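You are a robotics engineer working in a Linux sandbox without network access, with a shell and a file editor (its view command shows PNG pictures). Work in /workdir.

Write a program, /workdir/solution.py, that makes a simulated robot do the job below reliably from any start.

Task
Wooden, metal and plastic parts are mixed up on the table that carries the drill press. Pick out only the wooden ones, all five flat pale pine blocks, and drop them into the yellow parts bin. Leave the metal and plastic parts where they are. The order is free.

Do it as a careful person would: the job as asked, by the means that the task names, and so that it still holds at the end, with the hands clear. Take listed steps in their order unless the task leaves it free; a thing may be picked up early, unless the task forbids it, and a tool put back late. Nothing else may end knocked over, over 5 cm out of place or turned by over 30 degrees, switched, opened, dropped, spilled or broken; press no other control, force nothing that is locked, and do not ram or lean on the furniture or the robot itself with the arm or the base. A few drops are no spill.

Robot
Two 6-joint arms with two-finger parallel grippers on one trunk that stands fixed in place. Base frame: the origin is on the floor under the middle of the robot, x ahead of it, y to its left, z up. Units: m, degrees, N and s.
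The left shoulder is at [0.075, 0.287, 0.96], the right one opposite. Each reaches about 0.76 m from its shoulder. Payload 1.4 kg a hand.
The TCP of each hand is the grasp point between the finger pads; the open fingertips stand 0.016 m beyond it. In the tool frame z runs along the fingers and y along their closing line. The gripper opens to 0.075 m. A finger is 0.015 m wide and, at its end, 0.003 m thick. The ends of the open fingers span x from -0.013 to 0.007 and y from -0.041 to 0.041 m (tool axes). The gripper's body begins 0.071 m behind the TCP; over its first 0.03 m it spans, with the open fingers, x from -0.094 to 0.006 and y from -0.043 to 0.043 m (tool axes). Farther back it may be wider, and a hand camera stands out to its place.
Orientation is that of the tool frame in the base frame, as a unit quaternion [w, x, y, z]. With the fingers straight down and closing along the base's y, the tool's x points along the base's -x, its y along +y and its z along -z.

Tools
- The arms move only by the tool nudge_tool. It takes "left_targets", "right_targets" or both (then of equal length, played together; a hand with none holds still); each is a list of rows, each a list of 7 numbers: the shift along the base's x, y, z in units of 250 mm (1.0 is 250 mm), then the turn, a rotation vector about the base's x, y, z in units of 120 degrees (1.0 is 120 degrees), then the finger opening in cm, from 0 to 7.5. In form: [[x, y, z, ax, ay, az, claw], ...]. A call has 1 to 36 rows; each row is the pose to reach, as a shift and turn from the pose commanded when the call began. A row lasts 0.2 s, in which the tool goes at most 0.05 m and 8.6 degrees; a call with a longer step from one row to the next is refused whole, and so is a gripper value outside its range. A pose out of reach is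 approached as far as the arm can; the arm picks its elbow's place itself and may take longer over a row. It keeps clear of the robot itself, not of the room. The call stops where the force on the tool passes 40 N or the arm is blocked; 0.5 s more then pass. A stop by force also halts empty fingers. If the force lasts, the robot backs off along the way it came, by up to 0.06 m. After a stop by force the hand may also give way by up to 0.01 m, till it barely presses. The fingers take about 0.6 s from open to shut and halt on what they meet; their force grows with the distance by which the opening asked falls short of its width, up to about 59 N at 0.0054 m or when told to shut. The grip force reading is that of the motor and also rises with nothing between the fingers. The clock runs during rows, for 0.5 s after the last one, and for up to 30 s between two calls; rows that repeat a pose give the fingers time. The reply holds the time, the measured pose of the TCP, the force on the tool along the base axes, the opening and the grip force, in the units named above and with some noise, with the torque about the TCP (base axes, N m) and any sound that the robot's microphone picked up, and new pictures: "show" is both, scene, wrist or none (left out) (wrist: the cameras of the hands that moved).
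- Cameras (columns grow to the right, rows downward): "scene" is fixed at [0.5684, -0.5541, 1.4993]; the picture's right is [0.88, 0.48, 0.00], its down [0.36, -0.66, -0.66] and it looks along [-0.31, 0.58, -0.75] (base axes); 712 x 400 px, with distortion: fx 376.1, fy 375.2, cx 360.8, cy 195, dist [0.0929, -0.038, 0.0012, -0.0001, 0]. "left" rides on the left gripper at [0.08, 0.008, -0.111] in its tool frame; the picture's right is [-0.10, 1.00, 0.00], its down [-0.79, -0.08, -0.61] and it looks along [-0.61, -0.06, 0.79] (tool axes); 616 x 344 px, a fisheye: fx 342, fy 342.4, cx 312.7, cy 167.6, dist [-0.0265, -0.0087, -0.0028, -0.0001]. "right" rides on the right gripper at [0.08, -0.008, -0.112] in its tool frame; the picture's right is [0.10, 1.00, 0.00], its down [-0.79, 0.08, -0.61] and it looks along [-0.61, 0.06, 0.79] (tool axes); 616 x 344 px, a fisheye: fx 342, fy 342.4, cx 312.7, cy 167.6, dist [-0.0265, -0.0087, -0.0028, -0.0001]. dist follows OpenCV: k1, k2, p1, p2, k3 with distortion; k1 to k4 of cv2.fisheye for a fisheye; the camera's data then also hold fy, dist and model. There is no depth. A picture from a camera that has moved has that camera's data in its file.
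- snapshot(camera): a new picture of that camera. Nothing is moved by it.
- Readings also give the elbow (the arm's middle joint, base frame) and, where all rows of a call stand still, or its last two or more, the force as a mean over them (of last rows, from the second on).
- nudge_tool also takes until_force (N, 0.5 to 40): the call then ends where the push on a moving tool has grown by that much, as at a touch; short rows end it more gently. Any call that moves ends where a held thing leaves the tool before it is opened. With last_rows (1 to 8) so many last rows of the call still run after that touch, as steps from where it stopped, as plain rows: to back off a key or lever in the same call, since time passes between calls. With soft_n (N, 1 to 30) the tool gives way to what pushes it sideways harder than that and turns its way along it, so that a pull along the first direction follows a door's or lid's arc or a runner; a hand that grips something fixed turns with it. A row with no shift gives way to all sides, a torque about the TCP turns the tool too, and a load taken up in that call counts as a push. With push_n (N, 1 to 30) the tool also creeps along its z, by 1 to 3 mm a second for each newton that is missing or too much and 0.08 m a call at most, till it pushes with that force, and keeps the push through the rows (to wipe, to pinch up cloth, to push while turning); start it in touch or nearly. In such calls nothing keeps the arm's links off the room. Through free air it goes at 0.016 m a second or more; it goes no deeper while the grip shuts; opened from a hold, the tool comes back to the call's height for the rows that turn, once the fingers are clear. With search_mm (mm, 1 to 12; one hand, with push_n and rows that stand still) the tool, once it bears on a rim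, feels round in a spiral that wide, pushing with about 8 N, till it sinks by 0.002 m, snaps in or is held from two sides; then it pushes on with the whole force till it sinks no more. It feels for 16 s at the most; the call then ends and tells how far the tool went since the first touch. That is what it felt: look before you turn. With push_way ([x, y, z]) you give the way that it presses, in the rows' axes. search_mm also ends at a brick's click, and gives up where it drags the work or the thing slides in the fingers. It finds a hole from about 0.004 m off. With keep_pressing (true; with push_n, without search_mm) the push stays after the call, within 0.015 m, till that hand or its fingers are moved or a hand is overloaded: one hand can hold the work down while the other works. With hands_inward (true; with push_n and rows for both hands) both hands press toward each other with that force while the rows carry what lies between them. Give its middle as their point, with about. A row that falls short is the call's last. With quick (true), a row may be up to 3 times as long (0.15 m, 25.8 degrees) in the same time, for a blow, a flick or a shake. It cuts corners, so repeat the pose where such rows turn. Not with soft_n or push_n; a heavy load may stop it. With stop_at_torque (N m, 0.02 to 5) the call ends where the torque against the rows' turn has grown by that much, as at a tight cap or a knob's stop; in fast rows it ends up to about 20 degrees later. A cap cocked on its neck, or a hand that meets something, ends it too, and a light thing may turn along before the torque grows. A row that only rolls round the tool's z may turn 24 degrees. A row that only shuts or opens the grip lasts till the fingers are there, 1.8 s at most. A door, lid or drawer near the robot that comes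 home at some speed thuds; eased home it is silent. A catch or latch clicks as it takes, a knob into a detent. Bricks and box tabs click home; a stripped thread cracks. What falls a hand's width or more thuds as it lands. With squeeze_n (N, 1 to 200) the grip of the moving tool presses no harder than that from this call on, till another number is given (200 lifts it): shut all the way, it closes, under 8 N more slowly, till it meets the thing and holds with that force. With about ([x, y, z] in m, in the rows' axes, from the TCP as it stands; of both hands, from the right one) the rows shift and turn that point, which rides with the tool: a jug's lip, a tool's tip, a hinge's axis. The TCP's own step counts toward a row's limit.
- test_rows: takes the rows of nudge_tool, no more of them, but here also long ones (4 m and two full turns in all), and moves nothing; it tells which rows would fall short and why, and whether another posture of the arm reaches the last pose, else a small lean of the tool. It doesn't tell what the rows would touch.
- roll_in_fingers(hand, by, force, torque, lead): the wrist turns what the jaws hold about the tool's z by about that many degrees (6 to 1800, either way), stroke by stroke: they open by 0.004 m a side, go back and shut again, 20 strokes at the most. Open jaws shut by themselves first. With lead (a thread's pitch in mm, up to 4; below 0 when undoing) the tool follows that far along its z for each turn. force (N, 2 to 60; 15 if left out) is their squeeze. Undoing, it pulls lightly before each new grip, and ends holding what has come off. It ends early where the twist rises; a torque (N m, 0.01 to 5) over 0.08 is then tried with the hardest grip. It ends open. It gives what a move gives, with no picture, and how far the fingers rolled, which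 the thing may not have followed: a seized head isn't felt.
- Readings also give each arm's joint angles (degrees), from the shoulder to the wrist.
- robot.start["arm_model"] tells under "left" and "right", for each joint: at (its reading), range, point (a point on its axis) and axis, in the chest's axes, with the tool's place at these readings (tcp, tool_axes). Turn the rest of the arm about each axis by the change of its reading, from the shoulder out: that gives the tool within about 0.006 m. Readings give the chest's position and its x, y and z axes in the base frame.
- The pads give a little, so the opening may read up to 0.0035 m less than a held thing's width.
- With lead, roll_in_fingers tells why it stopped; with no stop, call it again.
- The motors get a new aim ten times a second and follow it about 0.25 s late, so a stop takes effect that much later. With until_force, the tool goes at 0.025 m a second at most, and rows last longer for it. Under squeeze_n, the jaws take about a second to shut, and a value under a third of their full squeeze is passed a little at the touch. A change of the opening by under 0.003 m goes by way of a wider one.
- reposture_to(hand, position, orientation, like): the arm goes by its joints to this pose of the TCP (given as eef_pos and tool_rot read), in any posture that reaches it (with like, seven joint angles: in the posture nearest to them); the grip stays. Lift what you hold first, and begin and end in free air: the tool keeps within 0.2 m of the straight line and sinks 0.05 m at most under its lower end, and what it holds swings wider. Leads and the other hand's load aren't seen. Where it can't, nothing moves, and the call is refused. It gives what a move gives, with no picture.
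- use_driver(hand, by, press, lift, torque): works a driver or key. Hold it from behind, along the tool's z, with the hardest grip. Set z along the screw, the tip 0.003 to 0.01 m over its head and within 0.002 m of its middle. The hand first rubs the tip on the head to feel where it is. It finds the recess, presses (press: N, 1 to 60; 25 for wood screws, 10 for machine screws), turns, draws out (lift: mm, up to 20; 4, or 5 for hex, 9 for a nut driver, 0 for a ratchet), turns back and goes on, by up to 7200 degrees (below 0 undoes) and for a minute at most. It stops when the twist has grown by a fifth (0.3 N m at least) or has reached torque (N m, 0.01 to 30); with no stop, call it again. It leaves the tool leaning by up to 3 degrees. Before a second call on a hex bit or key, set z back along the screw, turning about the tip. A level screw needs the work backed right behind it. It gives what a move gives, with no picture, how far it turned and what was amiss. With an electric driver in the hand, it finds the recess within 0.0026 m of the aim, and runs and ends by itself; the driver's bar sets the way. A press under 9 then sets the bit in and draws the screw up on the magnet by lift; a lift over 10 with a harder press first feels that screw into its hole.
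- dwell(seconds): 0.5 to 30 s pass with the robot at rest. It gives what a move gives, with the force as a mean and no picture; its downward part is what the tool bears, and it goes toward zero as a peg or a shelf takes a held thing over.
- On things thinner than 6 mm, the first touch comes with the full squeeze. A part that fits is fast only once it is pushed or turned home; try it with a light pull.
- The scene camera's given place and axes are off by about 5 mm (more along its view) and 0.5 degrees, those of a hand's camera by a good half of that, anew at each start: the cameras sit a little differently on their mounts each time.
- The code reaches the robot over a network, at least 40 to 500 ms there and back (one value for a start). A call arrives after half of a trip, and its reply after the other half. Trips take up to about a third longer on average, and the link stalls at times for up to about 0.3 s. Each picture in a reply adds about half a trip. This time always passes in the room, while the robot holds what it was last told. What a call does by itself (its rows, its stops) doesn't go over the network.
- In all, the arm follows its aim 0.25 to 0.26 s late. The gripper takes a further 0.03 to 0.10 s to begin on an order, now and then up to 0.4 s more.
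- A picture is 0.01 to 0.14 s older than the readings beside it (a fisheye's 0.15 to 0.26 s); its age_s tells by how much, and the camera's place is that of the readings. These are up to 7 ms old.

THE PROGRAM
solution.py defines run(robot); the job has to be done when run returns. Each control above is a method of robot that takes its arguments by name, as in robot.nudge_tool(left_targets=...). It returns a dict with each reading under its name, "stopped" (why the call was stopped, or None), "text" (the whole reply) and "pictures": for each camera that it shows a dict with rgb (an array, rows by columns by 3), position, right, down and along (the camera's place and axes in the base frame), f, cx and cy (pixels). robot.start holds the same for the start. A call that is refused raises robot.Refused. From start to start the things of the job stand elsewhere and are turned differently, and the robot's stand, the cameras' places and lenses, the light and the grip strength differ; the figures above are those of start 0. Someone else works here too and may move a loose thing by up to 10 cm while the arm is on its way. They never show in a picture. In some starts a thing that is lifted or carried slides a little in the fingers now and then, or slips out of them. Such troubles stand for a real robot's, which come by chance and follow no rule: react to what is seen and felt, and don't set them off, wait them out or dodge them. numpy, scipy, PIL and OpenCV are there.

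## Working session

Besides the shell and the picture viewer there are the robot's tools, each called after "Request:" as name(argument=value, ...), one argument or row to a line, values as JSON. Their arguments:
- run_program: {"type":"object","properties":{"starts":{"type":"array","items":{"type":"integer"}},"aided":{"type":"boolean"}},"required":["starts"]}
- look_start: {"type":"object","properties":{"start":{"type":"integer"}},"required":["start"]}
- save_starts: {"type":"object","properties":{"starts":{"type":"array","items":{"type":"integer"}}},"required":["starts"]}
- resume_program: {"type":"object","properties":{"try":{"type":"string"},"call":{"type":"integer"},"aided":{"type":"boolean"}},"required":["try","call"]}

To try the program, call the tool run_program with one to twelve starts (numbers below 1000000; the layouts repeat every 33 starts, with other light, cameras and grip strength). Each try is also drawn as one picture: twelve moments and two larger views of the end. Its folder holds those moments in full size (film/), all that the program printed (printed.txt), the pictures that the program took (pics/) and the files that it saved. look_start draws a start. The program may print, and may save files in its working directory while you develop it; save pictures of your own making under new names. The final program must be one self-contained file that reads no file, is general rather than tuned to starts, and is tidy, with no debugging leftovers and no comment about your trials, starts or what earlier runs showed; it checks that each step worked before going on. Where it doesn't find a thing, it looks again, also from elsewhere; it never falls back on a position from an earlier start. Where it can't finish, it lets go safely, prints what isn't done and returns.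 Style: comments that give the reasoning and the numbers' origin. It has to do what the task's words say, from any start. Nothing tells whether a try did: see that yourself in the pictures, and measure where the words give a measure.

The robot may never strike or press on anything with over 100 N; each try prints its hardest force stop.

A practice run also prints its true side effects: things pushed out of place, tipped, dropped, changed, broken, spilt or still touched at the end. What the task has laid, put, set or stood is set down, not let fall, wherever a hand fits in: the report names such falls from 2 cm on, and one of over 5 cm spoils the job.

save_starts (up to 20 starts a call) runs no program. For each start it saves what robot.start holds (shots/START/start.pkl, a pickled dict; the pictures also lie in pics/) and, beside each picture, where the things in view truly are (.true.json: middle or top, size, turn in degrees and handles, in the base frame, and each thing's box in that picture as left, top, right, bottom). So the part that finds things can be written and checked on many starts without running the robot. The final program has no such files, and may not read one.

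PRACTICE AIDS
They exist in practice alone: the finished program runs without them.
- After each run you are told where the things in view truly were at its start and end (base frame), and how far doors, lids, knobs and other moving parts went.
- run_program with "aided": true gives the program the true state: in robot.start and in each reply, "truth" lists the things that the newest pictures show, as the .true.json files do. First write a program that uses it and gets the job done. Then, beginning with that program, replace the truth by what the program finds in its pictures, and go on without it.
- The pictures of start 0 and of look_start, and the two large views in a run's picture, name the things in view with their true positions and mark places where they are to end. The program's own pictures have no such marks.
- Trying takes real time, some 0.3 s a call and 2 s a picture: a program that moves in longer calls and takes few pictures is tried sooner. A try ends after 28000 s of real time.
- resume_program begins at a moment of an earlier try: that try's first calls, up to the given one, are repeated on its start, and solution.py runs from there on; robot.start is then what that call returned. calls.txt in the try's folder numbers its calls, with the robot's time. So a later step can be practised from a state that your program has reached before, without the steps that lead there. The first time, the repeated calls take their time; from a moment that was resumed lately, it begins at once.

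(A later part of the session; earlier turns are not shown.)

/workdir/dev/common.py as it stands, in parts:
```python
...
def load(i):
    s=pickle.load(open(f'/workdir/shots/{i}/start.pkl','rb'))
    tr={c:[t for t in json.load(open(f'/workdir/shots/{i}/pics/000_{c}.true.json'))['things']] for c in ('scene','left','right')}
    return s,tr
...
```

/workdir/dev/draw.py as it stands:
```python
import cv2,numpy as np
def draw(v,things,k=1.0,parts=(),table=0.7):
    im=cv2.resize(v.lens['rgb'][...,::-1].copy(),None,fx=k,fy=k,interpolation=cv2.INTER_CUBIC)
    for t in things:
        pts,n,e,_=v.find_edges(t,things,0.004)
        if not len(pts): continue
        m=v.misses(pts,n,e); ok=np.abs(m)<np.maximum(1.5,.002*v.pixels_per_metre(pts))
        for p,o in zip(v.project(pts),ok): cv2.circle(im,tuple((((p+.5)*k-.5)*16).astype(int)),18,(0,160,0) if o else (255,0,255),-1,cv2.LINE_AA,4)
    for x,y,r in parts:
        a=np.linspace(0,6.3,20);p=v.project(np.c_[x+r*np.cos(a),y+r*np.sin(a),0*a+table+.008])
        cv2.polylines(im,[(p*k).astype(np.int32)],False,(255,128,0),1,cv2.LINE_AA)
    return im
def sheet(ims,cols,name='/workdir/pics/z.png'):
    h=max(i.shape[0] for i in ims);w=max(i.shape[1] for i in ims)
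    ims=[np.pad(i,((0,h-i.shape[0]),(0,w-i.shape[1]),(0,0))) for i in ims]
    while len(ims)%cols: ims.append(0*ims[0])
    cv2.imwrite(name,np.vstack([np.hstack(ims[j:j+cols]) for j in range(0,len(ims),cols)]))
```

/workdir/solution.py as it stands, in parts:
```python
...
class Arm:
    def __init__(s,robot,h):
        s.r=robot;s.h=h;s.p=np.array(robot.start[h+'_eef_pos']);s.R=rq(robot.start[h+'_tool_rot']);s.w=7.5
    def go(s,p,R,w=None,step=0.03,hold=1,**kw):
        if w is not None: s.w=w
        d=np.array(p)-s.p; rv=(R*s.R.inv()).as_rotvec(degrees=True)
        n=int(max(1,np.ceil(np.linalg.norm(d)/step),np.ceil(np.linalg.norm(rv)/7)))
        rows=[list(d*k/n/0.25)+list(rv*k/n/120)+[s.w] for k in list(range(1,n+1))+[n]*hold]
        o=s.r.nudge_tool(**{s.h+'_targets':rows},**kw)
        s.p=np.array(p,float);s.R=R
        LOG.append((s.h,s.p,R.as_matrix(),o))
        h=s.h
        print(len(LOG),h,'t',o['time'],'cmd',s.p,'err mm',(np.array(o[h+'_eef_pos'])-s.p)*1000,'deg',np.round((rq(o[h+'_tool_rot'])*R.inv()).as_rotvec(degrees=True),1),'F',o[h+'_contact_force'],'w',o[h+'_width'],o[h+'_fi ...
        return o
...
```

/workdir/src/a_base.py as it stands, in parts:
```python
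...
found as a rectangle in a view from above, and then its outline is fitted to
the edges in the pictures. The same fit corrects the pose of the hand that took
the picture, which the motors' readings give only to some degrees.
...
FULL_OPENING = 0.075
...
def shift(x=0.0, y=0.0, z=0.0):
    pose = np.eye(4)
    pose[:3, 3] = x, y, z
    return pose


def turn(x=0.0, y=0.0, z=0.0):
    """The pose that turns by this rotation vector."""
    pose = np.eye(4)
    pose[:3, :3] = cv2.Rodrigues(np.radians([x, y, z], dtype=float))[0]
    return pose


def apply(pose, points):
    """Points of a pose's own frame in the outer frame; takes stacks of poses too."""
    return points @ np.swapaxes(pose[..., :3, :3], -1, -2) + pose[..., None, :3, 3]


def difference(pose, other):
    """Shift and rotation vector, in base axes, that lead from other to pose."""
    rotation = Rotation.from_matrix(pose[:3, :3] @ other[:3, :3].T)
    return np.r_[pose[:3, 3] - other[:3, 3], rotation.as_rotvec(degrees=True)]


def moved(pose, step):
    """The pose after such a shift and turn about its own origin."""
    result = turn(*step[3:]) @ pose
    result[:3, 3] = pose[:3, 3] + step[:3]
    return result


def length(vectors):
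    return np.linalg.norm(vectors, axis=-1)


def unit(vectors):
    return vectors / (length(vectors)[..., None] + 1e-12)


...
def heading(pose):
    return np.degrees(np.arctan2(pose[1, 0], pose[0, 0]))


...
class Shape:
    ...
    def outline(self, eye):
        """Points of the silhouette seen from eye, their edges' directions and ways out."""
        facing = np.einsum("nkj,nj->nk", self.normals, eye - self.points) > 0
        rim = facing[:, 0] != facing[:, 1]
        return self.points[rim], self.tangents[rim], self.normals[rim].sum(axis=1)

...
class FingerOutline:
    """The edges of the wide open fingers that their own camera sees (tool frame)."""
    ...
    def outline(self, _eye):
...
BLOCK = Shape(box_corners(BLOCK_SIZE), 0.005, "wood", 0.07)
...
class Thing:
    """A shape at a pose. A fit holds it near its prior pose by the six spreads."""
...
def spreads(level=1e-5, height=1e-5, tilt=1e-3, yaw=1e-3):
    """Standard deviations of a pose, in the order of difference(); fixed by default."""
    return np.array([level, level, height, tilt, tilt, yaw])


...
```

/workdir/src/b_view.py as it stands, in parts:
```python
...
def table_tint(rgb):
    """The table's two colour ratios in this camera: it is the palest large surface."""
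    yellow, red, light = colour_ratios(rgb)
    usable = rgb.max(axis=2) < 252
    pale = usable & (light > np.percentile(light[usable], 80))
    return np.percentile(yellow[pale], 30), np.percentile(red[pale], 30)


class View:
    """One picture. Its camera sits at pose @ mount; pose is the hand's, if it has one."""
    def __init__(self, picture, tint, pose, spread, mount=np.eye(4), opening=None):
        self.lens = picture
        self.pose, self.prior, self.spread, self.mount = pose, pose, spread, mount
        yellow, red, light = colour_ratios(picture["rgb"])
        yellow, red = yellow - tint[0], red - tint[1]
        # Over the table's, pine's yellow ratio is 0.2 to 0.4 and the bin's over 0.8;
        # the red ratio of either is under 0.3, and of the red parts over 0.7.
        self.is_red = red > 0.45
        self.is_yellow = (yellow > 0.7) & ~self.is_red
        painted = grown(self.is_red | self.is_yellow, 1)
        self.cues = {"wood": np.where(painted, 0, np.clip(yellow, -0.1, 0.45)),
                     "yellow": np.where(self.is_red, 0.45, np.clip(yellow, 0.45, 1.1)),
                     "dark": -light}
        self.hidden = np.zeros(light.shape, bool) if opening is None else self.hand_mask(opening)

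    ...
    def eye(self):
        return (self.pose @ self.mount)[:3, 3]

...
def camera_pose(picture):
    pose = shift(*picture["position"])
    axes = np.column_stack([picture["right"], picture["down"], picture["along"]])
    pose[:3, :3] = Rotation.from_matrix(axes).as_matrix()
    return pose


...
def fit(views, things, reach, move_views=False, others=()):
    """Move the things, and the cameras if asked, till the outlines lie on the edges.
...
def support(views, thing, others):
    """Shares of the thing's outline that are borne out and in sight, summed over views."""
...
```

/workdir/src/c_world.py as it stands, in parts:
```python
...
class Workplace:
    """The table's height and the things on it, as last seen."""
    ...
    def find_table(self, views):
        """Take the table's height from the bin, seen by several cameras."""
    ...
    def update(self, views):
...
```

```bash
cd /workdir/src; cat > d_arm.py <<'E'


# ------------------------------------------------------------------- the arms

FINGERS_DOWN = turn(y=180)
FINGERTIP = 0.016  # beyond the TCP


def tool_poses(numbers):
    """Poses from rows of x, y, z, yaw, pitch and roll; all angles 0 is fingers down."""
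    numbers = np.asarray(numbers, float)
    rows = numbers.reshape(-1, 6)
    poses = np.tile(np.eye(4), (len(rows), 1, 1))
    poses[:, :3, :3] = Rotation.from_euler("ZYX", rows[:, 3:], degrees=True).as_matrix()
    poses[:, :3, 3] = rows[:, :3]
    return (poses @ FINGERS_DOWN).reshape(numbers.shape[:-1] + (4, 4))


def tool_numbers(pose):
    angles = Rotation.from_matrix((pose @ FINGERS_DOWN)[:3, :3]).as_euler("ZYX", degrees=True)
    return np.r_[pose[:3, 3], angles]


def hand_spheres(opening, held=None):
    """The hand, with a block held at that pose, as rows of x, y, z, radius (tool frame).

    A finger is a triangular plate, straight at the back and slanting forward,
    that thickens from 3 mm at its tip to 23.5 mm at its root.
    """
    rows = []
    for z in np.linspace(FINGERTIP, -0.062, 9):
        front = np.interp(z, [-0.049, -0.040, -0.025, 0.005, 0.016],
                          [-0.095, -0.068, -0.046, -0.019, -0.007])
        outer = opening / 2 + np.interp(z, [-0.053, 0.016], [0.0235, 0.003])
        rows += [(x, side * outer, z, 0) for side in (-1, 1)
                 for x in np.linspace(front, 0.007, 2 + int((0.007 - front) / 0.018))]
    rows += [(x, y, -0.078, 0.012) for x in (-0.082, -0.056, -0.03, -0.005)
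             for y in (-0.032, 0, 0.032)]                              # slides
    rows += [(-0.044, 0, z, 0.033) for z in (-0.11, -0.145, -0.18)]     # motors
    rows += [(0.02, 0, -0.116, 0.01), (0.05, 0, -0.116, 0.01), (0.086, 0, -0.119, 0.022)]  # camera
    if held is not None:
        rows += [(*point, 0) for point in apply(held, np.r_[BLOCK.corners, BLOCK.points[::4]])]
    return np.array(rows)


def distance_to_boxes(points, boxes):
    """Distance of each point from the nearest of the boxes (pose, size); negative inside."""
    flat = points.reshape(-1, 3).T.astype(np.float32)
    nearest = np.ones(flat.shape[1], np.float32)
    for pose, size in boxes:
        inverse = np.linalg.inv(pose).astype(np.float32)
        beyond = np.abs(inverse[:3, :3] @ flat + inverse[:3, 3:]) - np.float32(size)[:, None] / 2
        outside = np.sqrt(np.square(np.maximum(beyond, 0)).sum(axis=0))
        nearest = np.minimum(nearest, outside + np.minimum(beyond.max(axis=0), 0))
    return nearest.reshape(points.shape[:-1])


class Linkage:
    """An arm's joints and wrist, worked out in closed form from the tool's pose.

    Joint 1 swings the arm's plane, joints 2 to 4 bend in it, and the axes of
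    joints 5 and 6 meet in that plane at a point that is fixed in the tool.
    """

    def __init__(self, model, chest):
        used = [0, 1, 3, 4, 5, 6]  # the model lists a fixed third joint
        points = np.array(model["point"])[used] + chest
        axes = np.array(model["axis"])[used]
        tool = shift(*(np.array(model["tcp"]) + chest))
        tool[:3, :3] = np.array(model["tool_axes"]).T
        wrist = points[5] + axes[5] * ((points[4] - points[5]) @ axes[5])
        self.wrist = (wrist - tool[:3, 3]) @ tool[:3, :3]
        self.root = np.r_[points[0, :2], points[1, 2]]
        self.offset, self.upper, self.fore, self.drop = length(
            np.diff([self.root, *points[1:4], wrist], axis=0))
        angles, frame = self.solve(tool)
        signs = np.sign(np.sum(axes * [[0, 0, 1], *[frame["across"]] * 3, frame["ahead"],
                                       tool[:3, 2]], axis=1))
        travel = np.array(model["range"])[used] - np.array(model["at"])[used, None]
        self.limits = np.sort(angles[:, None] + signs[:, None] * travel, axis=1)

    def solve(self, poses):
        """Joint angles, by this class's own zeros, and the wrist's points and axes."""
        wrist = poses[..., :3, :3] @ self.wrist + poses[..., :3, 3]
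        out = unit((wrist - self.root) * [1, 1, 0])
        across = np.cross([0, 0, 1], out)
        ahead = unit(np.cross(poses[..., :3, 2], across))
        up = np.cross(ahead, across)
        knuckle = wrist + self.drop * up
        span = knuckle - self.root - self.offset * out
        cosine = (length(span) ** 2 - self.upper ** 2 - self.fore ** 2) / (2 * self.upper * self.fore)
        bend = np.arccos(np.clip(cosine, -1, 1))

        def angle(vector, sine_axis, cosine_axis):
            return np.arctan2(np.sum(vector * sine_axis, -1), np.sum(vector * cosine_axis, -1))

        lift = angle(span, out, [0, 0, 1]) - np.arctan2(self.fore * np.sin(bend),
                                                        self.upper + self.fore * np.cos(bend))
        angles = [angle(out, [0, 1, 0], [1, 0, 0]), lift, bend,
                  np.pi + angle(up, out, [0, 0, 1]) - lift - bend,
                  angle(poses[..., :3, 2], across, -up),
                  angle(ahead, poses[..., :3, 1], -poses[..., :3, 0])]
        forearm = out * np.sin(lift + bend)[..., None] + np.cos(lift + bend)[..., None] * [0, 0, 1]
        return np.degrees(np.stack(angles, axis=-1)), dict(
            wrist=wrist, knuckle=knuckle, ahead=ahead, across=across, up=up, forearm=forearm,
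            spare=self.upper + self.fore - length(span))

    def reach_left(self, poses):
        """How far the poses are from the arm's limits; a degree of a joint counts as 3 mm."""
        angles, frame = self.solve(poses)
        degrees = np.minimum(angles - self.limits[:, 0], self.limits[:, 1] - angles).min(axis=-1)
        return np.minimum(frame["spare"], 0.003 * degrees)

    def room_left(self, poses, hand, boxes):
        """The least gap between the boxes and the hand, wrist and forearm at each pose."""
        frame = self.solve(poses)[1]
        # Joint 5's motor stands 0.1 m ahead of the wrist; over it sit its bracket and joint 4.
        wrist = np.array([[0.045, 0, 0, 0.040], [0.072, 0, 0, 0.043],
                          [0.045, 0.025, 0.035, 0.025], [0.045, -0.025, 0.035, 0.025],
                          [0, 0.015, self.drop, 0.042], [0, -0.015, self.drop, 0.042]])
        axes = np.stack([frame["ahead"], frame["across"], frame["up"]], axis=-2)
        back = np.array([[0.06], [0.12]])
        centres = np.concatenate([
            apply(poses, hand[:, :3]), frame["wrist"][..., None, :] + wrist[:, :3] @ axes,
            frame["knuckle"][..., None, :] - back * frame["forearm"][..., None, :]], axis=-2)
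        radii = np.r_[hand[:, 3], wrist[:, 3], 0.04, 0.04]
        return (distance_to_boxes(centres, boxes) - radii).min(axis=-1)


def lowest_point(poses, hand):
    return (apply(poses, hand[:, :3])[..., 2] - hand[:, 3]).min(axis=-1)


def shortfall(value, wanted):
    """A cost that is 0 where the value is as wanted, and 1 where it is down to zero."""
    return np.maximum(0, 1 - value / wanted) ** 2


class Setback(Exception):
    """A step did not work; the job goes on from what is seen next."""


class Arm:
    """One arm with its camera. Poses are true ones, as far as the pictures tell."""

    def __init__(self, robot, side):
        self.robot, self.side, self.reply = robot, side, robot.start
        self.linkage = Linkage(robot.start["arm_model"][side],
                               np.array(robot.start["chest position"]))
        self.command, self.opening = self.read_pose, FULL_OPENING
        self.held = None  # the held block's pose in the tool frame
        # The true pose is offset @ read pose @ twist, as of the last picture.
        self.offset, self.twist, self.last_look = np.eye(4), np.eye(4), None
        picture = robot.start["pictures"][side]
        self.tint = table_tint(picture["rgb"])
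        self.given_mount = np.linalg.inv(self.read_pose) @ camera_pose(picture)
        self.mount, self.mount_support = self.given_mount, 0.5

    @property
    def read_pose(self):
        pose = shift(*self.reply[self.side + "_eef_pos"])
        pose[:3, :3] = Rotation.from_quat(np.roll(self.reply[self.side + "_tool_rot"], -1)).as_matrix()
        return pose

    @property
    def pose(self):
        return self.offset @ self.read_pose @ self.twist

    @property
    def width(self):
        return self.reply[self.side + "_width"]

    @property
    def hand(self):
        return hand_spheres(max(self.width, self.opening), self.held)

    def as_read(self, poses):
        return np.linalg.inv(self.offset) @ poses @ np.linalg.inv(self.twist)

    def reach_left(self, poses):
        return self.linkage.reach_left(self.as_read(poses))

    def view(self, picture=None):
        """A view through the hand's camera, taken now unless the picture is given."""
        if picture is None:
            picture = self.robot.snapshot(camera=self.side)["pictures"][self.side]
        if self.width > FULL_OPENING - 0.0006:
            self.calibrate(picture)
        # The reading's error is some millimetres and degrees, and changes with the posture.
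        doubt = 1.0
        if self.last_look is not None:
            change = difference(self.read_pose, self.last_look)
            doubt = min(1.0, 0.25 + 2 * length(change[:3]) + length(change[3:]) / 120)
        return View(picture, self.tint, self.pose, doubt * spreads(0.006, 0.006, 2.5, 2.5),
                    self.mount, self.width)

    def calibrate(self, picture):
        """Find how the camera sits on the hand (about 3 mm off) from the fingers' outline."""
        view = View(picture, self.tint, self.given_mount, spreads(0.003, 0.003, 0.3, 0.3))
        fingers = Thing(FingerOutline(), np.eye(4), spreads())
        fit([view], [fingers], 0.007, move_views=True)
        borne_out, _ = support([view], fingers, [])
        if borne_out > self.mount_support:
            self.mount, self.mount_support = view.pose, borne_out

    def learn(self, view):
        """Take the hand's true pose from a view that has been fitted to the scene."""
        self.last_look = self.read_pose
        self.offset = shift(*(view.pose[:3, 3] - self.last_look[:3, 3]))
        self.twist = np.linalg.inv(self.offset @ self.last_look) @ view.pose

    def send(self, commands, **options):
        """Play commanded poses, one a row. Raises Setback where the arm is held up."""
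        for first in range(0, len(commands), 36):
            part = commands[first:first + 36]
            rows = [[*(difference(pose, self.command) / np.repeat([0.25, 120], 3)).tolist(),
                     100 * float(self.opening)] for pose in part]
            self.reply = self.robot.nudge_tool(**{self.side + "_targets": rows}, **options)
            self.command = part[-1]
            trace("send", self, len(rows))
            if self.reply["stopped"]:
                self.command = self.read_pose
                raise Setback(self.reply["stopped"])

    def move(self, *poses, step=0.03, keep_lag=False):
        """Go through the poses in straight lines, by step a row.

        Friction leaves the tool some millimetres behind its command. With
        keep_lag that lead stays, which makes a short move onward exact.
        """
        lead = difference(self.command, self.read_pose) * keep_lag
        corners = [self.command] + [moved(self.as_read(pose), lead) for pose in poses]
        commands = []
        for start, end in itertools.pairwise(map(tool_numbers, corners)):
            change = end - start
            rows = int(max(length(change[:3]) / step, np.abs(change[3:]).sum() / 7)) + 1
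            # The repeated last row keeps the lagging arm from cutting the corner.
            commands += [*tool_poses(np.linspace(start, end, rows + 1)[1:]), tool_poses(end)]
        self.send(commands)

    def settle(self, pose, within):
        """Work off what friction leaves of the way to the pose."""
        for _ in range(4):
            error = difference(pose, self.pose)
            if length(error[:3]) < within and length(error[3:]) < 1.5:
                return
            if length(difference(self.command, self.read_pose)[:3] + error[:3]) > 0.04:
                raise Setback("the hand is held up short of its aim")
            self.send([moved(self.command, np.clip(0.9 * error, -4, 4))])

    def set_fingers(self, opening):
        self.opening = opening
        self.send([self.command] * 2)
E
cat > ../dev/trace.py <<'E'


import pickle, time
np.set_printoptions(precision=1, suppress=True, linewidth=220)
LOG = []
def trace(what, *a):
    if what == "send":
        arm = a[0]; r = arm.reply; s = arm.side
        print(f"  {r['time']:6.1f} {s[0]} n{a[1]:2d} at", tool_numbers(arm.pose) * [1e3, 1e3, 1e3, 1, 1, 1], "lag", difference(arm.read_pose, arm.command)[:3] * 1e3,
              "F", r[s + "_contact_force"], "w", r[s + "_width"], r[s + "_finger_force"], r["stopped"] or "",
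              {k: v for k, v in r.items() if not k.startswith(("left_", "right_", "chest", "left joints", "right joints")) and k not in ("stopped", "text", "time", "truth", "pictures")} or "")
    elif what == "views":
        LOG.append([dict(lens=v.lens, pose=v.pose, prior=v.prior, spread=v.spread, mount=v.mount, tint=v.tint, opening=v.opening) for v in a[0]] + list(a[1:]))
    elif what == "save":
        pickle.dump(LOG, open("log.pkl", "wb")); print("cpu", time.process_time())
    else:
        print(what, *a)
E
python3 - <<'E'
s=open('b_view.py').read()
s=s.replace("        self.lens = picture\n","        self.lens = picture\n        self.tint, self.opening = tint, opening  # DEV\n")
open('b_view.py','w').write(s)
E
cat > ../dev/exp3.py <<'E'


def run(robot):
    L, R = Arm(robot, "left"), Arm(robot, "right")
    for a in (L, R): print(a.linkage.limits.T, a.linkage.solve(a.read_pose)[0], a.linkage.wrist * 1e3)
    P = robot.start["pictures"]
    V = [a.view(P[a.side]) for a in (L, R)] + [View(P["scene"], table_tint(P["scene"]["rgb"]), camera_pose(P["scene"]), spreads(.008, .012, .5, .5))]
    w = Workplace(); w.find_table(V); w.update(V); L.learn(V[0]); R.learn(V[1])
    def look(a, keep=False):
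        v = a.view(); old = w.blocks; w.update([v]); a.learn(v); trace("views", [v])
        print("look", len(LOG) - 1, "corr", difference(v.pose, v.prior) * [1e3, 1e3, 1e3, 1, 1, 1], [np.r_[b.pose[:2, 3] * 1e3, heading(b.pose)] for b in w.blocks])
        if keep: w.blocks = old
    try:
        for n in ([0.33, -0.2, 0.98, 25, -28, 0], [0.36, -0.3, 0.92, 35, -60, 0], [0.38, -0.15, 0.92, 20, -60, 0]):
            R.move(tool_poses(n)); look(R, True)
        R.move(tool_poses([0.26, -0.36, 0.95, 0, 0, 0]))
        b = min(w.blocks, key=lambda b: length(b.pose[:2, 3] - [0.329, 0.015]))
        c = b.pose[:3, 3]; top = w.table + .019
        L.move(tool_poses([c[0], c[1], top + .12, 0, 0, 0])); look(L)
        L.set_fingers(0.0)
        b = min(w.blocks, key=lambda b: length(b.pose[:3, 3] - c)); c = b.pose[:3, 3]
        t = tool_poses([c[0], c[1], top + .03, 0, 0, 0]); L.move(t); L.settle(t, .002)
        for dz in (-.012, -.016, -.02, -.026):
            L.send([shift(z=dz) @ L.as_read(t)] * 3)
        L.send([shift(y=-.005 * k) @ L.command for k in range(1, 8)])
        L.move(shift(z=.07) @ L.pose); L.set_fingers(.075); look(L)
        for h in (.06, .028):
            b = min(w.blocks, key=lambda b: length(b.pose[:3, 3] - c)); c = b.pose[:3, 3]; y = (heading(b.pose) + 90) % 180 - 90
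            g = tool_poses([c[0], c[1], w.table + .018, y, 0, 0])
            L.move(shift(z=h) @ g, keep_lag=h < .05); L.settle(shift(z=h) @ g, .002); look(L)
        L.move(g, step=.01, keep_lag=True); L.settle(g, .002); look(L)
        for k in range(4): L.send([shift(z=-.003) @ L.command] * 3)
        L.move(g); L.set_fingers(0.0); L.move(shift(z=.14) @ g); look(L)
        L.move(tool_poses([*w.bin.pose[:2, 3], w.table + .14, 0, 0, 0])); look(L)
        L.move(shift(z=-.04) @ L.pose); L.set_fingers(.075); L.move(shift(z=.12) @ L.pose); look(L)
    finally:
        trace("save")
E
cat a_base.py b_view.py c_world.py d_arm.py ../dev/trace.py ../dev/exp3.py > ../solution.py
```

```text
(no output)
```

Request:
run_program(
  starts=[3],
  aided=true,
)

```text
start 3: the program crashed; ended at 42 s after 27 calls; force stops 0; side effects: none; picture: runs/006_start3/film.png
truly, at the start (base frame, m): pine blank middle [0.426, -0.277, 0.709], turned -95.0 degrees; parts bin middle [0.39, 0.131, 0.745], turned 90.0 degrees; pine blank middle [0.329, 0.015, 0.709], turned 0.0 degrees; pine blank middle [0.35, -0.129, 0.709], turned 85.0 degrees; pine blank middle [0.456, -0.129, 0.709], turned -167.0 degrees; pine blank middle [0.457, -0.018, 0.709], turned -76.0 degrees; sprocket middle [0.28, -0.179, 0.707], turned 90.0 degrees; battery connector middle [0.28, -0.079, 0.708], turned 90.0 degrees; wheel hub middle [0.57, -0.259, 0.709], turned 90.0 degrees; drill bit middle [0.65, -0.09, 1.209], turned to 0.0 degrees (shut 0.0, open 360.0)
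truly, at the end (base frame, m): pine blank middle [0.426, -0.277, 0.709], turned -95.0 degrees; parts bin middle [0.39, 0.131, 0.745], turned 90.0 degrees; pine blank middle [0.33, -0.009, 0.709], turned -1.0 degrees; pine blank middle [0.35, -0.129, 0.709], turned 85.0 degrees; pine blank middle [0.456, -0.129, 0.709], turned -167.0 degrees; pine blank middle [0.457, -0.018, 0.709], turned -76.0 degrees; battery connector middle [0.28, -0.079, 0.708], turned 90.0 degrees; sprocket middle [0.28, -0.179, 0.707], turned 90.0 degrees; wheel hub middle [0.57, -0.259, 0.709], turned 90.0 degrees; drill press cord middle [0.479, 0.355, 0.706]
truly, parts that move: drill bit turns from 0 (shut) to 360 (open) degrees: 0 at the start, 0 to 0 on the way, 0 at the end

    30.3 l n 4 at [324.7  -8.5 804.   -0.3   0.7   1.1] lag [-2.4  2.3 -6.9] F [-0.2, 0.6, -1.8] w 0.0 43.1  
    31.9 l n 2 at [325.4  -9.6 805.9  -0.3   0.7   0.9] lag [-1.7  1.2 -5. ] F [1.2, -1.2, -2.2] w 0.0748 0.0  
look 4 corr [ 2.   2.  -1.6  0.1  0.4  0.4] [array([ 421.4, -271.5,   86.5]), array([452.5, -15.7, 104.1]), array([ 345.5, -125.5,   85.9]), array([529.3, 309.5,  -3.8])]
    36.0 l n13 at [451.4 -18.2 789.2 -75.6  -0.8   0.9] lag [-1.2 -2.5  4.8] F [-4.6, 3.5, 0.5] w 0.0748 0.1  
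    37.0 l n 1 at [451.5 -18.2 789.3 -75.7  -0.9   0.9] lag [-2.1 -4.7  9.2] F [-3.1, 1.6, 1.8] w 0.0748 0.0  {'left hand out of reach, approached as far as the arm can': "row 1 (row 1: the arm can't take that pose from this posture; short by 0.005 m and 1.0 degrees)"}
    38.1 l n 1 at [449.2 -15.9 784.7 -76.   -0.1   0.1] lag [-5.3 -4.6  9.1] F [0.9, -1.2, -0.5] w 0.0748 0.0  {'left hand out of reach, approached as far as the arm can': "row 1 (row 1: the arm can't take that pose from this posture; short by 0.003 m and 1.0 degrees)"}
    39.1 l n 1 at [450.7 -13.8 784.  -76.    0.1   0.1] lag [-6.8 -2.7  8.6] F [-1.8, 0.8, 1.5] w 0.0748 0.1  
    40.0 l n 1 at [450.8 -14.  784.2 -76.   -0.1   0.1] lag [-8.4 -1.2  8.5] F [-0.2, -0.4, 0.7] w 0.0748 0.0  {'left hand out of reach, approached as far as the arm can': "row 1 (row 1: the arm can't take that pose from this posture; short by 0.004 m and 0.0 degrees)"}
look 5 corr [-3.3  2.5 -3.6 -4.   1.7 -0.1] [array([325. , -10.9,  -0.5]), array([453. , -17.6, 104.9]), array([ 453.9, -122.5,   13.3]), array([ 345.9, -124.2,   85.6])]
    41.9 l n 2 at [447.6 -12.6 778.1 -75.8  -3.5  -2.1] lag [-13.8   3.9  34.3] F [1.9, -2.2, -0.5] w 0.0748 0.1  {'left hand out of reach, approached as far as the arm can': "row 1 (row 1: the arm can't take that pose from this posture; short by 0.026 m and 4.0 degrees)"}
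cpu 4.278589976
Traceback (most recent call last):
  File "solution.py", line 864, in run
    L.move(shift(z=h) @ g, keep_lag=h < .05); L.settle(shift(z=h) @ g, .002); look(L)
                                              ~~~~~~~~^^^^^^^^^^^^^^^^^^^^^^
  File "solution.py", line 812, in settle
    raise Setback("the hand is held up short of its aim")
<run_path>.Setback: the hand is held up short of its aim
```

```bash
cd /workdir; head -24 runs/006_start3/printed.txt | cut -c1-210; wc -l solution.py; cd dev; cat ../src/{a_base,b_view,c_world,d_arm}.py trace.py > sol.py; cat >> draw.py <<'E'
def loadviews(run):
    import pickle,sol,glob
    d=glob.glob(f'/workdir/runs/{int(run):03d}_*')[0]
    L=pickle.load(open(d+'/log.pkl','rb'))
    def mk(k,j=0,prior=False):
        e=L[k][j];v=sol.View(e['lens'],e['tint'],e['prior'],e['spread'],e['mount'],e['opening'])
        if not prior: v.pose=e['pose']
        return v
    return L,mk
E
python3 -c "
from draw import *
L,mk=loadviews(6)
sheet([draw(mk(k),[]) for k in (0,1,2,4)],2)
"
```

```text
[[-173.   -88.   -11.8  -74.2  -88.  -118. ]
 [ 148.   118.   161.2  101.8   88.   118. ]] [-45.8  20.4  66.2  93.    0.2 -45.5] [ -43.9   -0.  -166.3]
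[[-148.   -88.   -11.8  -74.2  -88.  -118. ]
 [ 173.   118.   161.2  101.8   88.   118. ]] [10.8  5.9 84.3 89.5  0.3 10.8] [ -44.     0.  -166.3]
     4.0 r n 9 at [ 329.  -201.1  982.    24.5  -27.6   -0. ] lag [-1.  -1.1  2. ] F [2.8, 0.2, 2.4] w 0.0751 0.1  
look 0 corr [-2.2 -2.5 -2.   0.7  0.3 -0. ] [array([452.6, -13.9, 103.1]), array([ 453. , -125. ,   12.6]), array([ 327.5,   17.2, -179.9]), array([969.6,  48.8, 108.3]), array([481. , 320.8,   1.9]), array([33
     7.1 r n 8 at [ 359.5 -299.6  923.2   35.   -59.6   -0.4] lag [-0.5  0.4  3.2] F [0.8, -0.2, 2.6] w 0.0751 0.1  
look 1 corr [ 1.4  1.8  5.3 -0.5  0.5  0.9] [array([436.9,  -2.1,   8.5]), array([326.2,  14.9,   0.4]), array([513.3,  70.1,  93.2]), array([310.3, 386.1,  89. ])]
     9.8 r n 6 at [ 374.9 -153.4  915.7   20.8  -59.1   -0.4] lag [-5.1 -3.4 -4.3] F [-2.5, -1.6, -0.4] w 0.0751 0.1  
look 2 corr [ 0.8 -0.2  0.7  0.  -0.2 -0.7] [array([556.3, 485.7, 172.7])]
    14.0 r n14 at [ 257.9 -358.8  949.     0.1   -0.1    0.4] lag [-2.1  1.2 -1. ] F [-2.5, 0.9, -1.5] w 0.0751 0.1  
    16.1 l n 7 at [326.5  17.5 850.    0.3  -0.1  -0.6] lag [ 0.3 -0.7  4.6] F [-1.2, -0.2, 1.9] w 0.0751 0.1  
look 3 corr [-0.9  2.3  3.2  0.2  0.4 -0.2] [array([ 422. , -270.9,   85.8]), array([ 347.1, -124.7,   85.8]), array([454. , -15.2, 104.3]), array([326.7,  17.5,  -0.5]), array([ 451.8, -124.3,   12.6])]
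    18.5 l n 2 at [326.5  19.7 851.5   0.    0.2  -0.2] lag [ 1.2 -0.7  3. ] F [-0.1, -1.0, 1.8] w 0.0 43.2  
    20.2 l n 5 at [329.2  15.1 760.3  -0.1  -0.3  -0.3] lag [ 2.5 -2.3  5. ] F [0.0, 0.7, 1.8] w 0.0 43.3  
    21.2 l n 1 at [326.6  17.3 755.5  -0.1  -0.1  -0.2] lag [ 2.1 -2.2  4.7] F [0.0, -0.1, 2.4] w 0.0 43.3  
    22.5 l n 3 at [327.8  16.5 746.7  -0.1  -0.3  -0.4] lag [ 1.1 -0.9  3.4] F [-1.0, -0.2, 1.4] w 0.0 43.2  
    23.9 l n 3 at [328.5  15.8 743.7  -0.1  -0.4  -0.5] lag [ 1.8 -1.6  4.4] F [-0.7, 0.7, 1.1] w 0.0 43.7  
    25.2 l n 3 at [327.8  16.6 740.4  -0.1  -0.1  -0.4] lag [ 1.1 -0.8  5.1] F [-1.7, 1.4, 1.9] w 0.0 43.7  
    26.6 l n 3 at [327.9  16.6 740.1  -0.1  -0.1  -0.4] lag [ 1.2 -0.8 10.8] F [-3.2, 1.9, 5.2] w 0.0 43.1  
    28.7 l n 7 at [327.1 -10.8 740.9  -0.2   0.3   0.5] lag [ 0.4  6.8 11.6] F [-2.8, 4.8, 4.7] w 0.0 43.5  
    30.3 l n 4 at [324.7  -8.5 804.   -0.3   0.7   1.1] lag [-2.4  2.3 -6.9] F [-0.2, 0.6, -1.8] w 0.0 43.1  
    31.9 l n 2 at [325.4  -9.6 805.9  -0.3   0.7   0.9] lag [-1.7  1.2 -5. ] F [1.2, -1.2, -2.2] w 0.0748 0.0  
look 4 corr [ 2.   2.  -1.6  0.1  0.4  0.4] [array([ 421.4, -271.5,   86.5]), array([452.5, -15.7, 104.1]), array([ 345.5, -125.5,   85.9]), array([529.3, 309.5,  -3.8])]
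871 solution.py
```

View /workdir/pics/z.png

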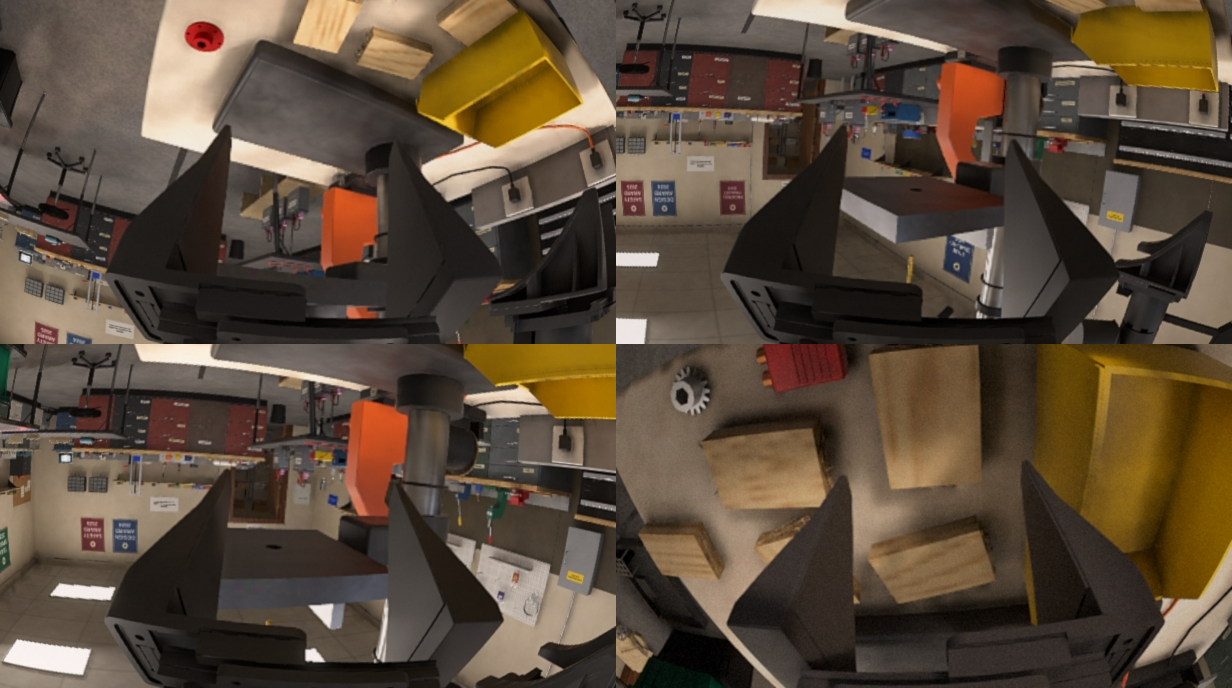

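```bash
cd /workdir; ls; ls src dev runs; wc -l src/*.py; cat src/a_base.py
```

```text
dev
pics
runs
shots
solution.py
src
start0
dev:
camerr.py
chroma.py
common.py
draw.py
exp3.py
exp_head.py
fing.py
outl.py
over.py
sol.py
t2.py
t3.py
t4.py
t_mount.py
t_mount2.py
t_world.py
trace.py
tri.py
truecam.py
truefit.pkl
worst.py

runs:
002_start0
003_start7
006_start3

src:
a_base.py
b_view.py
c_world.py
d_arm.py
  179 src/a_base.py
  241 src/b_view.py
  144 src/c_world.py
  253 src/d_arm.py
  817 total
"""Put the five pine blocks on the drill press's table into the yellow parts bin.

Seeing: blocks, bin and press base are solids of known size. Each is first
found as a rectangle in a view from above, and then its outline is fitted to
the edges in the pictures. The same fit corrects the pose of the hand that took
the picture, which the motors' readings give only to some degrees.

Moving: every pose and path is checked with a model of the whole hand and wrist
against what has been seen, above all the press's overhanging table.

The job: the arm nearer the bin fills it. A block beyond that arm's reach is
first brought closer by the other arm, and one that leaves no room for the open
fingers is first slid clear. The last look before a grip or a release is taken
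from right above the place, so things may move in the meantime.

Units are metres, degrees and newtons; a pose is a 4 x 4 matrix.
"""
import itertools

import cv2
import numpy as np
from scipy.ndimage import map_coordinates, maximum_filter
from scipy.spatial import ConvexHull
from scipy.spatial.transform import Rotation

BLOCK_COUNT = 5
BLOCK_SIZE = np.array([0.090, 0.060, 0.019])
BIN_SIZE = np.array([0.220, 0.140, 0.090])
PRESS_BASE_SIZE = np.array([0.420, 0.228, 0.030])
FULL_OPENING = 0.075


# ------------------------------------------------------------------- geometry

def shift(x=0.0, y=0.0, z=0.0):
    pose = np.eye(4)
    pose[:3, 3] = x, y, z
    return pose


def turn(x=0.0, y=0.0, z=0.0):
    """The pose that turns by this rotation vector."""
    pose = np.eye(4)
    pose[:3, :3] = cv2.Rodrigues(np.radians([x, y, z], dtype=float))[0]
    return pose


def apply(pose, points):
    """Points of a pose's own frame in the outer frame; takes stacks of poses too."""
    return points @ np.swapaxes(pose[..., :3, :3], -1, -2) + pose[..., None, :3, 3]


def difference(pose, other):
    """Shift and rotation vector, in base axes, that lead from other to pose."""
    rotation = Rotation.from_matrix(pose[:3, :3] @ other[:3, :3].T)
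    return np.r_[pose[:3, 3] - other[:3, 3], rotation.as_rotvec(degrees=True)]


def moved(pose, step):
    """The pose after such a shift and turn about its own origin."""
    result = turn(*step[3:]) @ pose
    result[:3, 3] = pose[:3, 3] + step[:3]
    return result


def length(vectors):
    return np.linalg.norm(vectors, axis=-1)


def unit(vectors):
    return vectors / (length(vectors)[..., None] + 1e-12)


def apart(pose, other):
    """Level distance of two poses."""
    return length(pose[..., :2, 3] - other[..., :2, 3])


def heading(pose):
    return np.degrees(np.arctan2(pose[1, 0], pose[0, 0]))


def box_corners(size):
    return np.array(list(itertools.product((-0.5, 0.5), repeat=3))) * size


class Shape:
    """A convex solid about its middle, with sample points along its edges.

    cue names the image in which the solid stands out from its background, and
    contrast is the least step in that image that counts as its edge.
    """

    def __init__(self, corners, spacing, cue, contrast):
        self.corners, self.cue, self.contrast = corners, cue, contrast
        self.size = np.ptp(corners, axis=0)
        hull = ConvexHull(corners)
        self.faces = np.unique(hull.equations.round(6), axis=0)
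        samples = []
        for i, neighbours in enumerate(hull.neighbors):
            for j in neighbours[neighbours > i]:
                normals = hull.equations[[i, j], :3]
                if normals[0] @ normals[1] < 0.999:
                    a, b = corners[np.intersect1d(hull.simplices[i], hull.simplices[j])]
                    count = max(1, int(length(b - a) / spacing) - 1)
                    samples += [(point, unit(b - a), normals)
                                for point in np.linspace(a, b, count + 2)[1:-1]]
        self.points, self.tangents, self.normals = map(np.array, zip(*samples))

    def outline(self, eye):
        """Points of the silhouette seen from eye, their edges' directions and ways out."""
        facing = np.einsum("nkj,nj->nk", self.normals, eye - self.points) > 0
        rim = facing[:, 0] != facing[:, 1]
        return self.points[rim], self.tangents[rim], self.normals[rim].sum(axis=1)

    def crossed(self, eye, points):
        """Whether the lines from eye to the points pass through the solid."""
        start = self.faces[:, :3] @ eye + self.faces[:, 3]
        rate = (points - eye) @ self.faces[:, :3].T + 1e-12
        enter = np.where(rate < 0, -start / rate, 0).max(axis=1)
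        leave = np.where(rate > 0, -start / rate, 1).min(axis=1)
        return enter < np.minimum(leave, 1)


class FingerOutline:
    """The edges of the wide open fingers that their own camera sees (tool frame)."""
    cue, contrast = "dark", 0.15
    # Measured on the gripper; y counts from the pad's face.
    EDGES = ([[0.007, 0.0026, 0.012], [0.007, 0.0062, -0.008]],
             [[0.007, 0.0080, -0.015], [0.007, 0.0201, -0.044]],
             [[-0.006, 0.0004, 0.015], [-0.018, 0.0010, 0.005]],
             [[-0.021, 0.0011, 0.002], [-0.046, 0.0030, -0.025]])

    def outline(self, _eye):
        samples = []
        for side, (a, b) in itertools.product((-1, 1), np.array(self.EDGES)):
            way_out = np.array([0, side * np.sign(a[0]), 0])
            a, b = (np.array([a, b]) + [0, FULL_OPENING / 2, 0]) * [1, side, 1]
            samples += [(point, unit(b - a), way_out) for point in np.linspace(a, b, 10)]
        return map(np.array, zip(*samples))


BLOCK = Shape(box_corners(BLOCK_SIZE), 0.005, "wood", 0.07)
# The bin's side, from its closed end round to the low slanted lip at its +x end.
BIN_PROFILE = [(-0.11, -0.045), (-0.11, 0.044), (0.068, 0.044), (0.111, 0.004), (0.088, -0.045)]
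BIN = Shape(np.array([[x, y, z] for x, z in BIN_PROFILE for y in (-0.07, 0.07)]),
            0.010, "yellow", 0.25)
PRESS_BASE = Shape(box_corners(PRESS_BASE_SIZE), 0.025, "dark", 0.25)


class Thing:
    """A shape at a pose. A fit holds it near its prior pose by the six spreads."""

    def __init__(self, shape, pose, spread, prior=None):
        self.shape, self.pose, self.spread = shape, pose, spread
        self.prior = pose if prior is None else prior

    def local(self, points):
        return (points - self.pose[:3, 3]) @ self.pose[:3, :3]

    def crossed(self, eye, points):
        return self.shape.crossed(self.local(eye), self.local(points))

    def corners(self):
        return apply(self.pose, self.shape.corners)

    def depth(self, points):
        """How far inside the thing the points lie; below zero, outside."""
        faces = self.shape.faces
        return -(self.local(points) @ faces[:, :3].T + faces[:, 3]).max(axis=-1)


def spreads(level=1e-5, height=1e-5, tilt=1e-3, yaw=1e-3):
    """Standard deviations of a pose, in the order of difference(); fixed by default."""
    return np.array([level, level, height, tilt, tilt, yaw])


ON_TABLE = spreads(level=0.05, yaw=30)
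ANY_POSE = spreads(0.03, 0.03, 25, 30)
```

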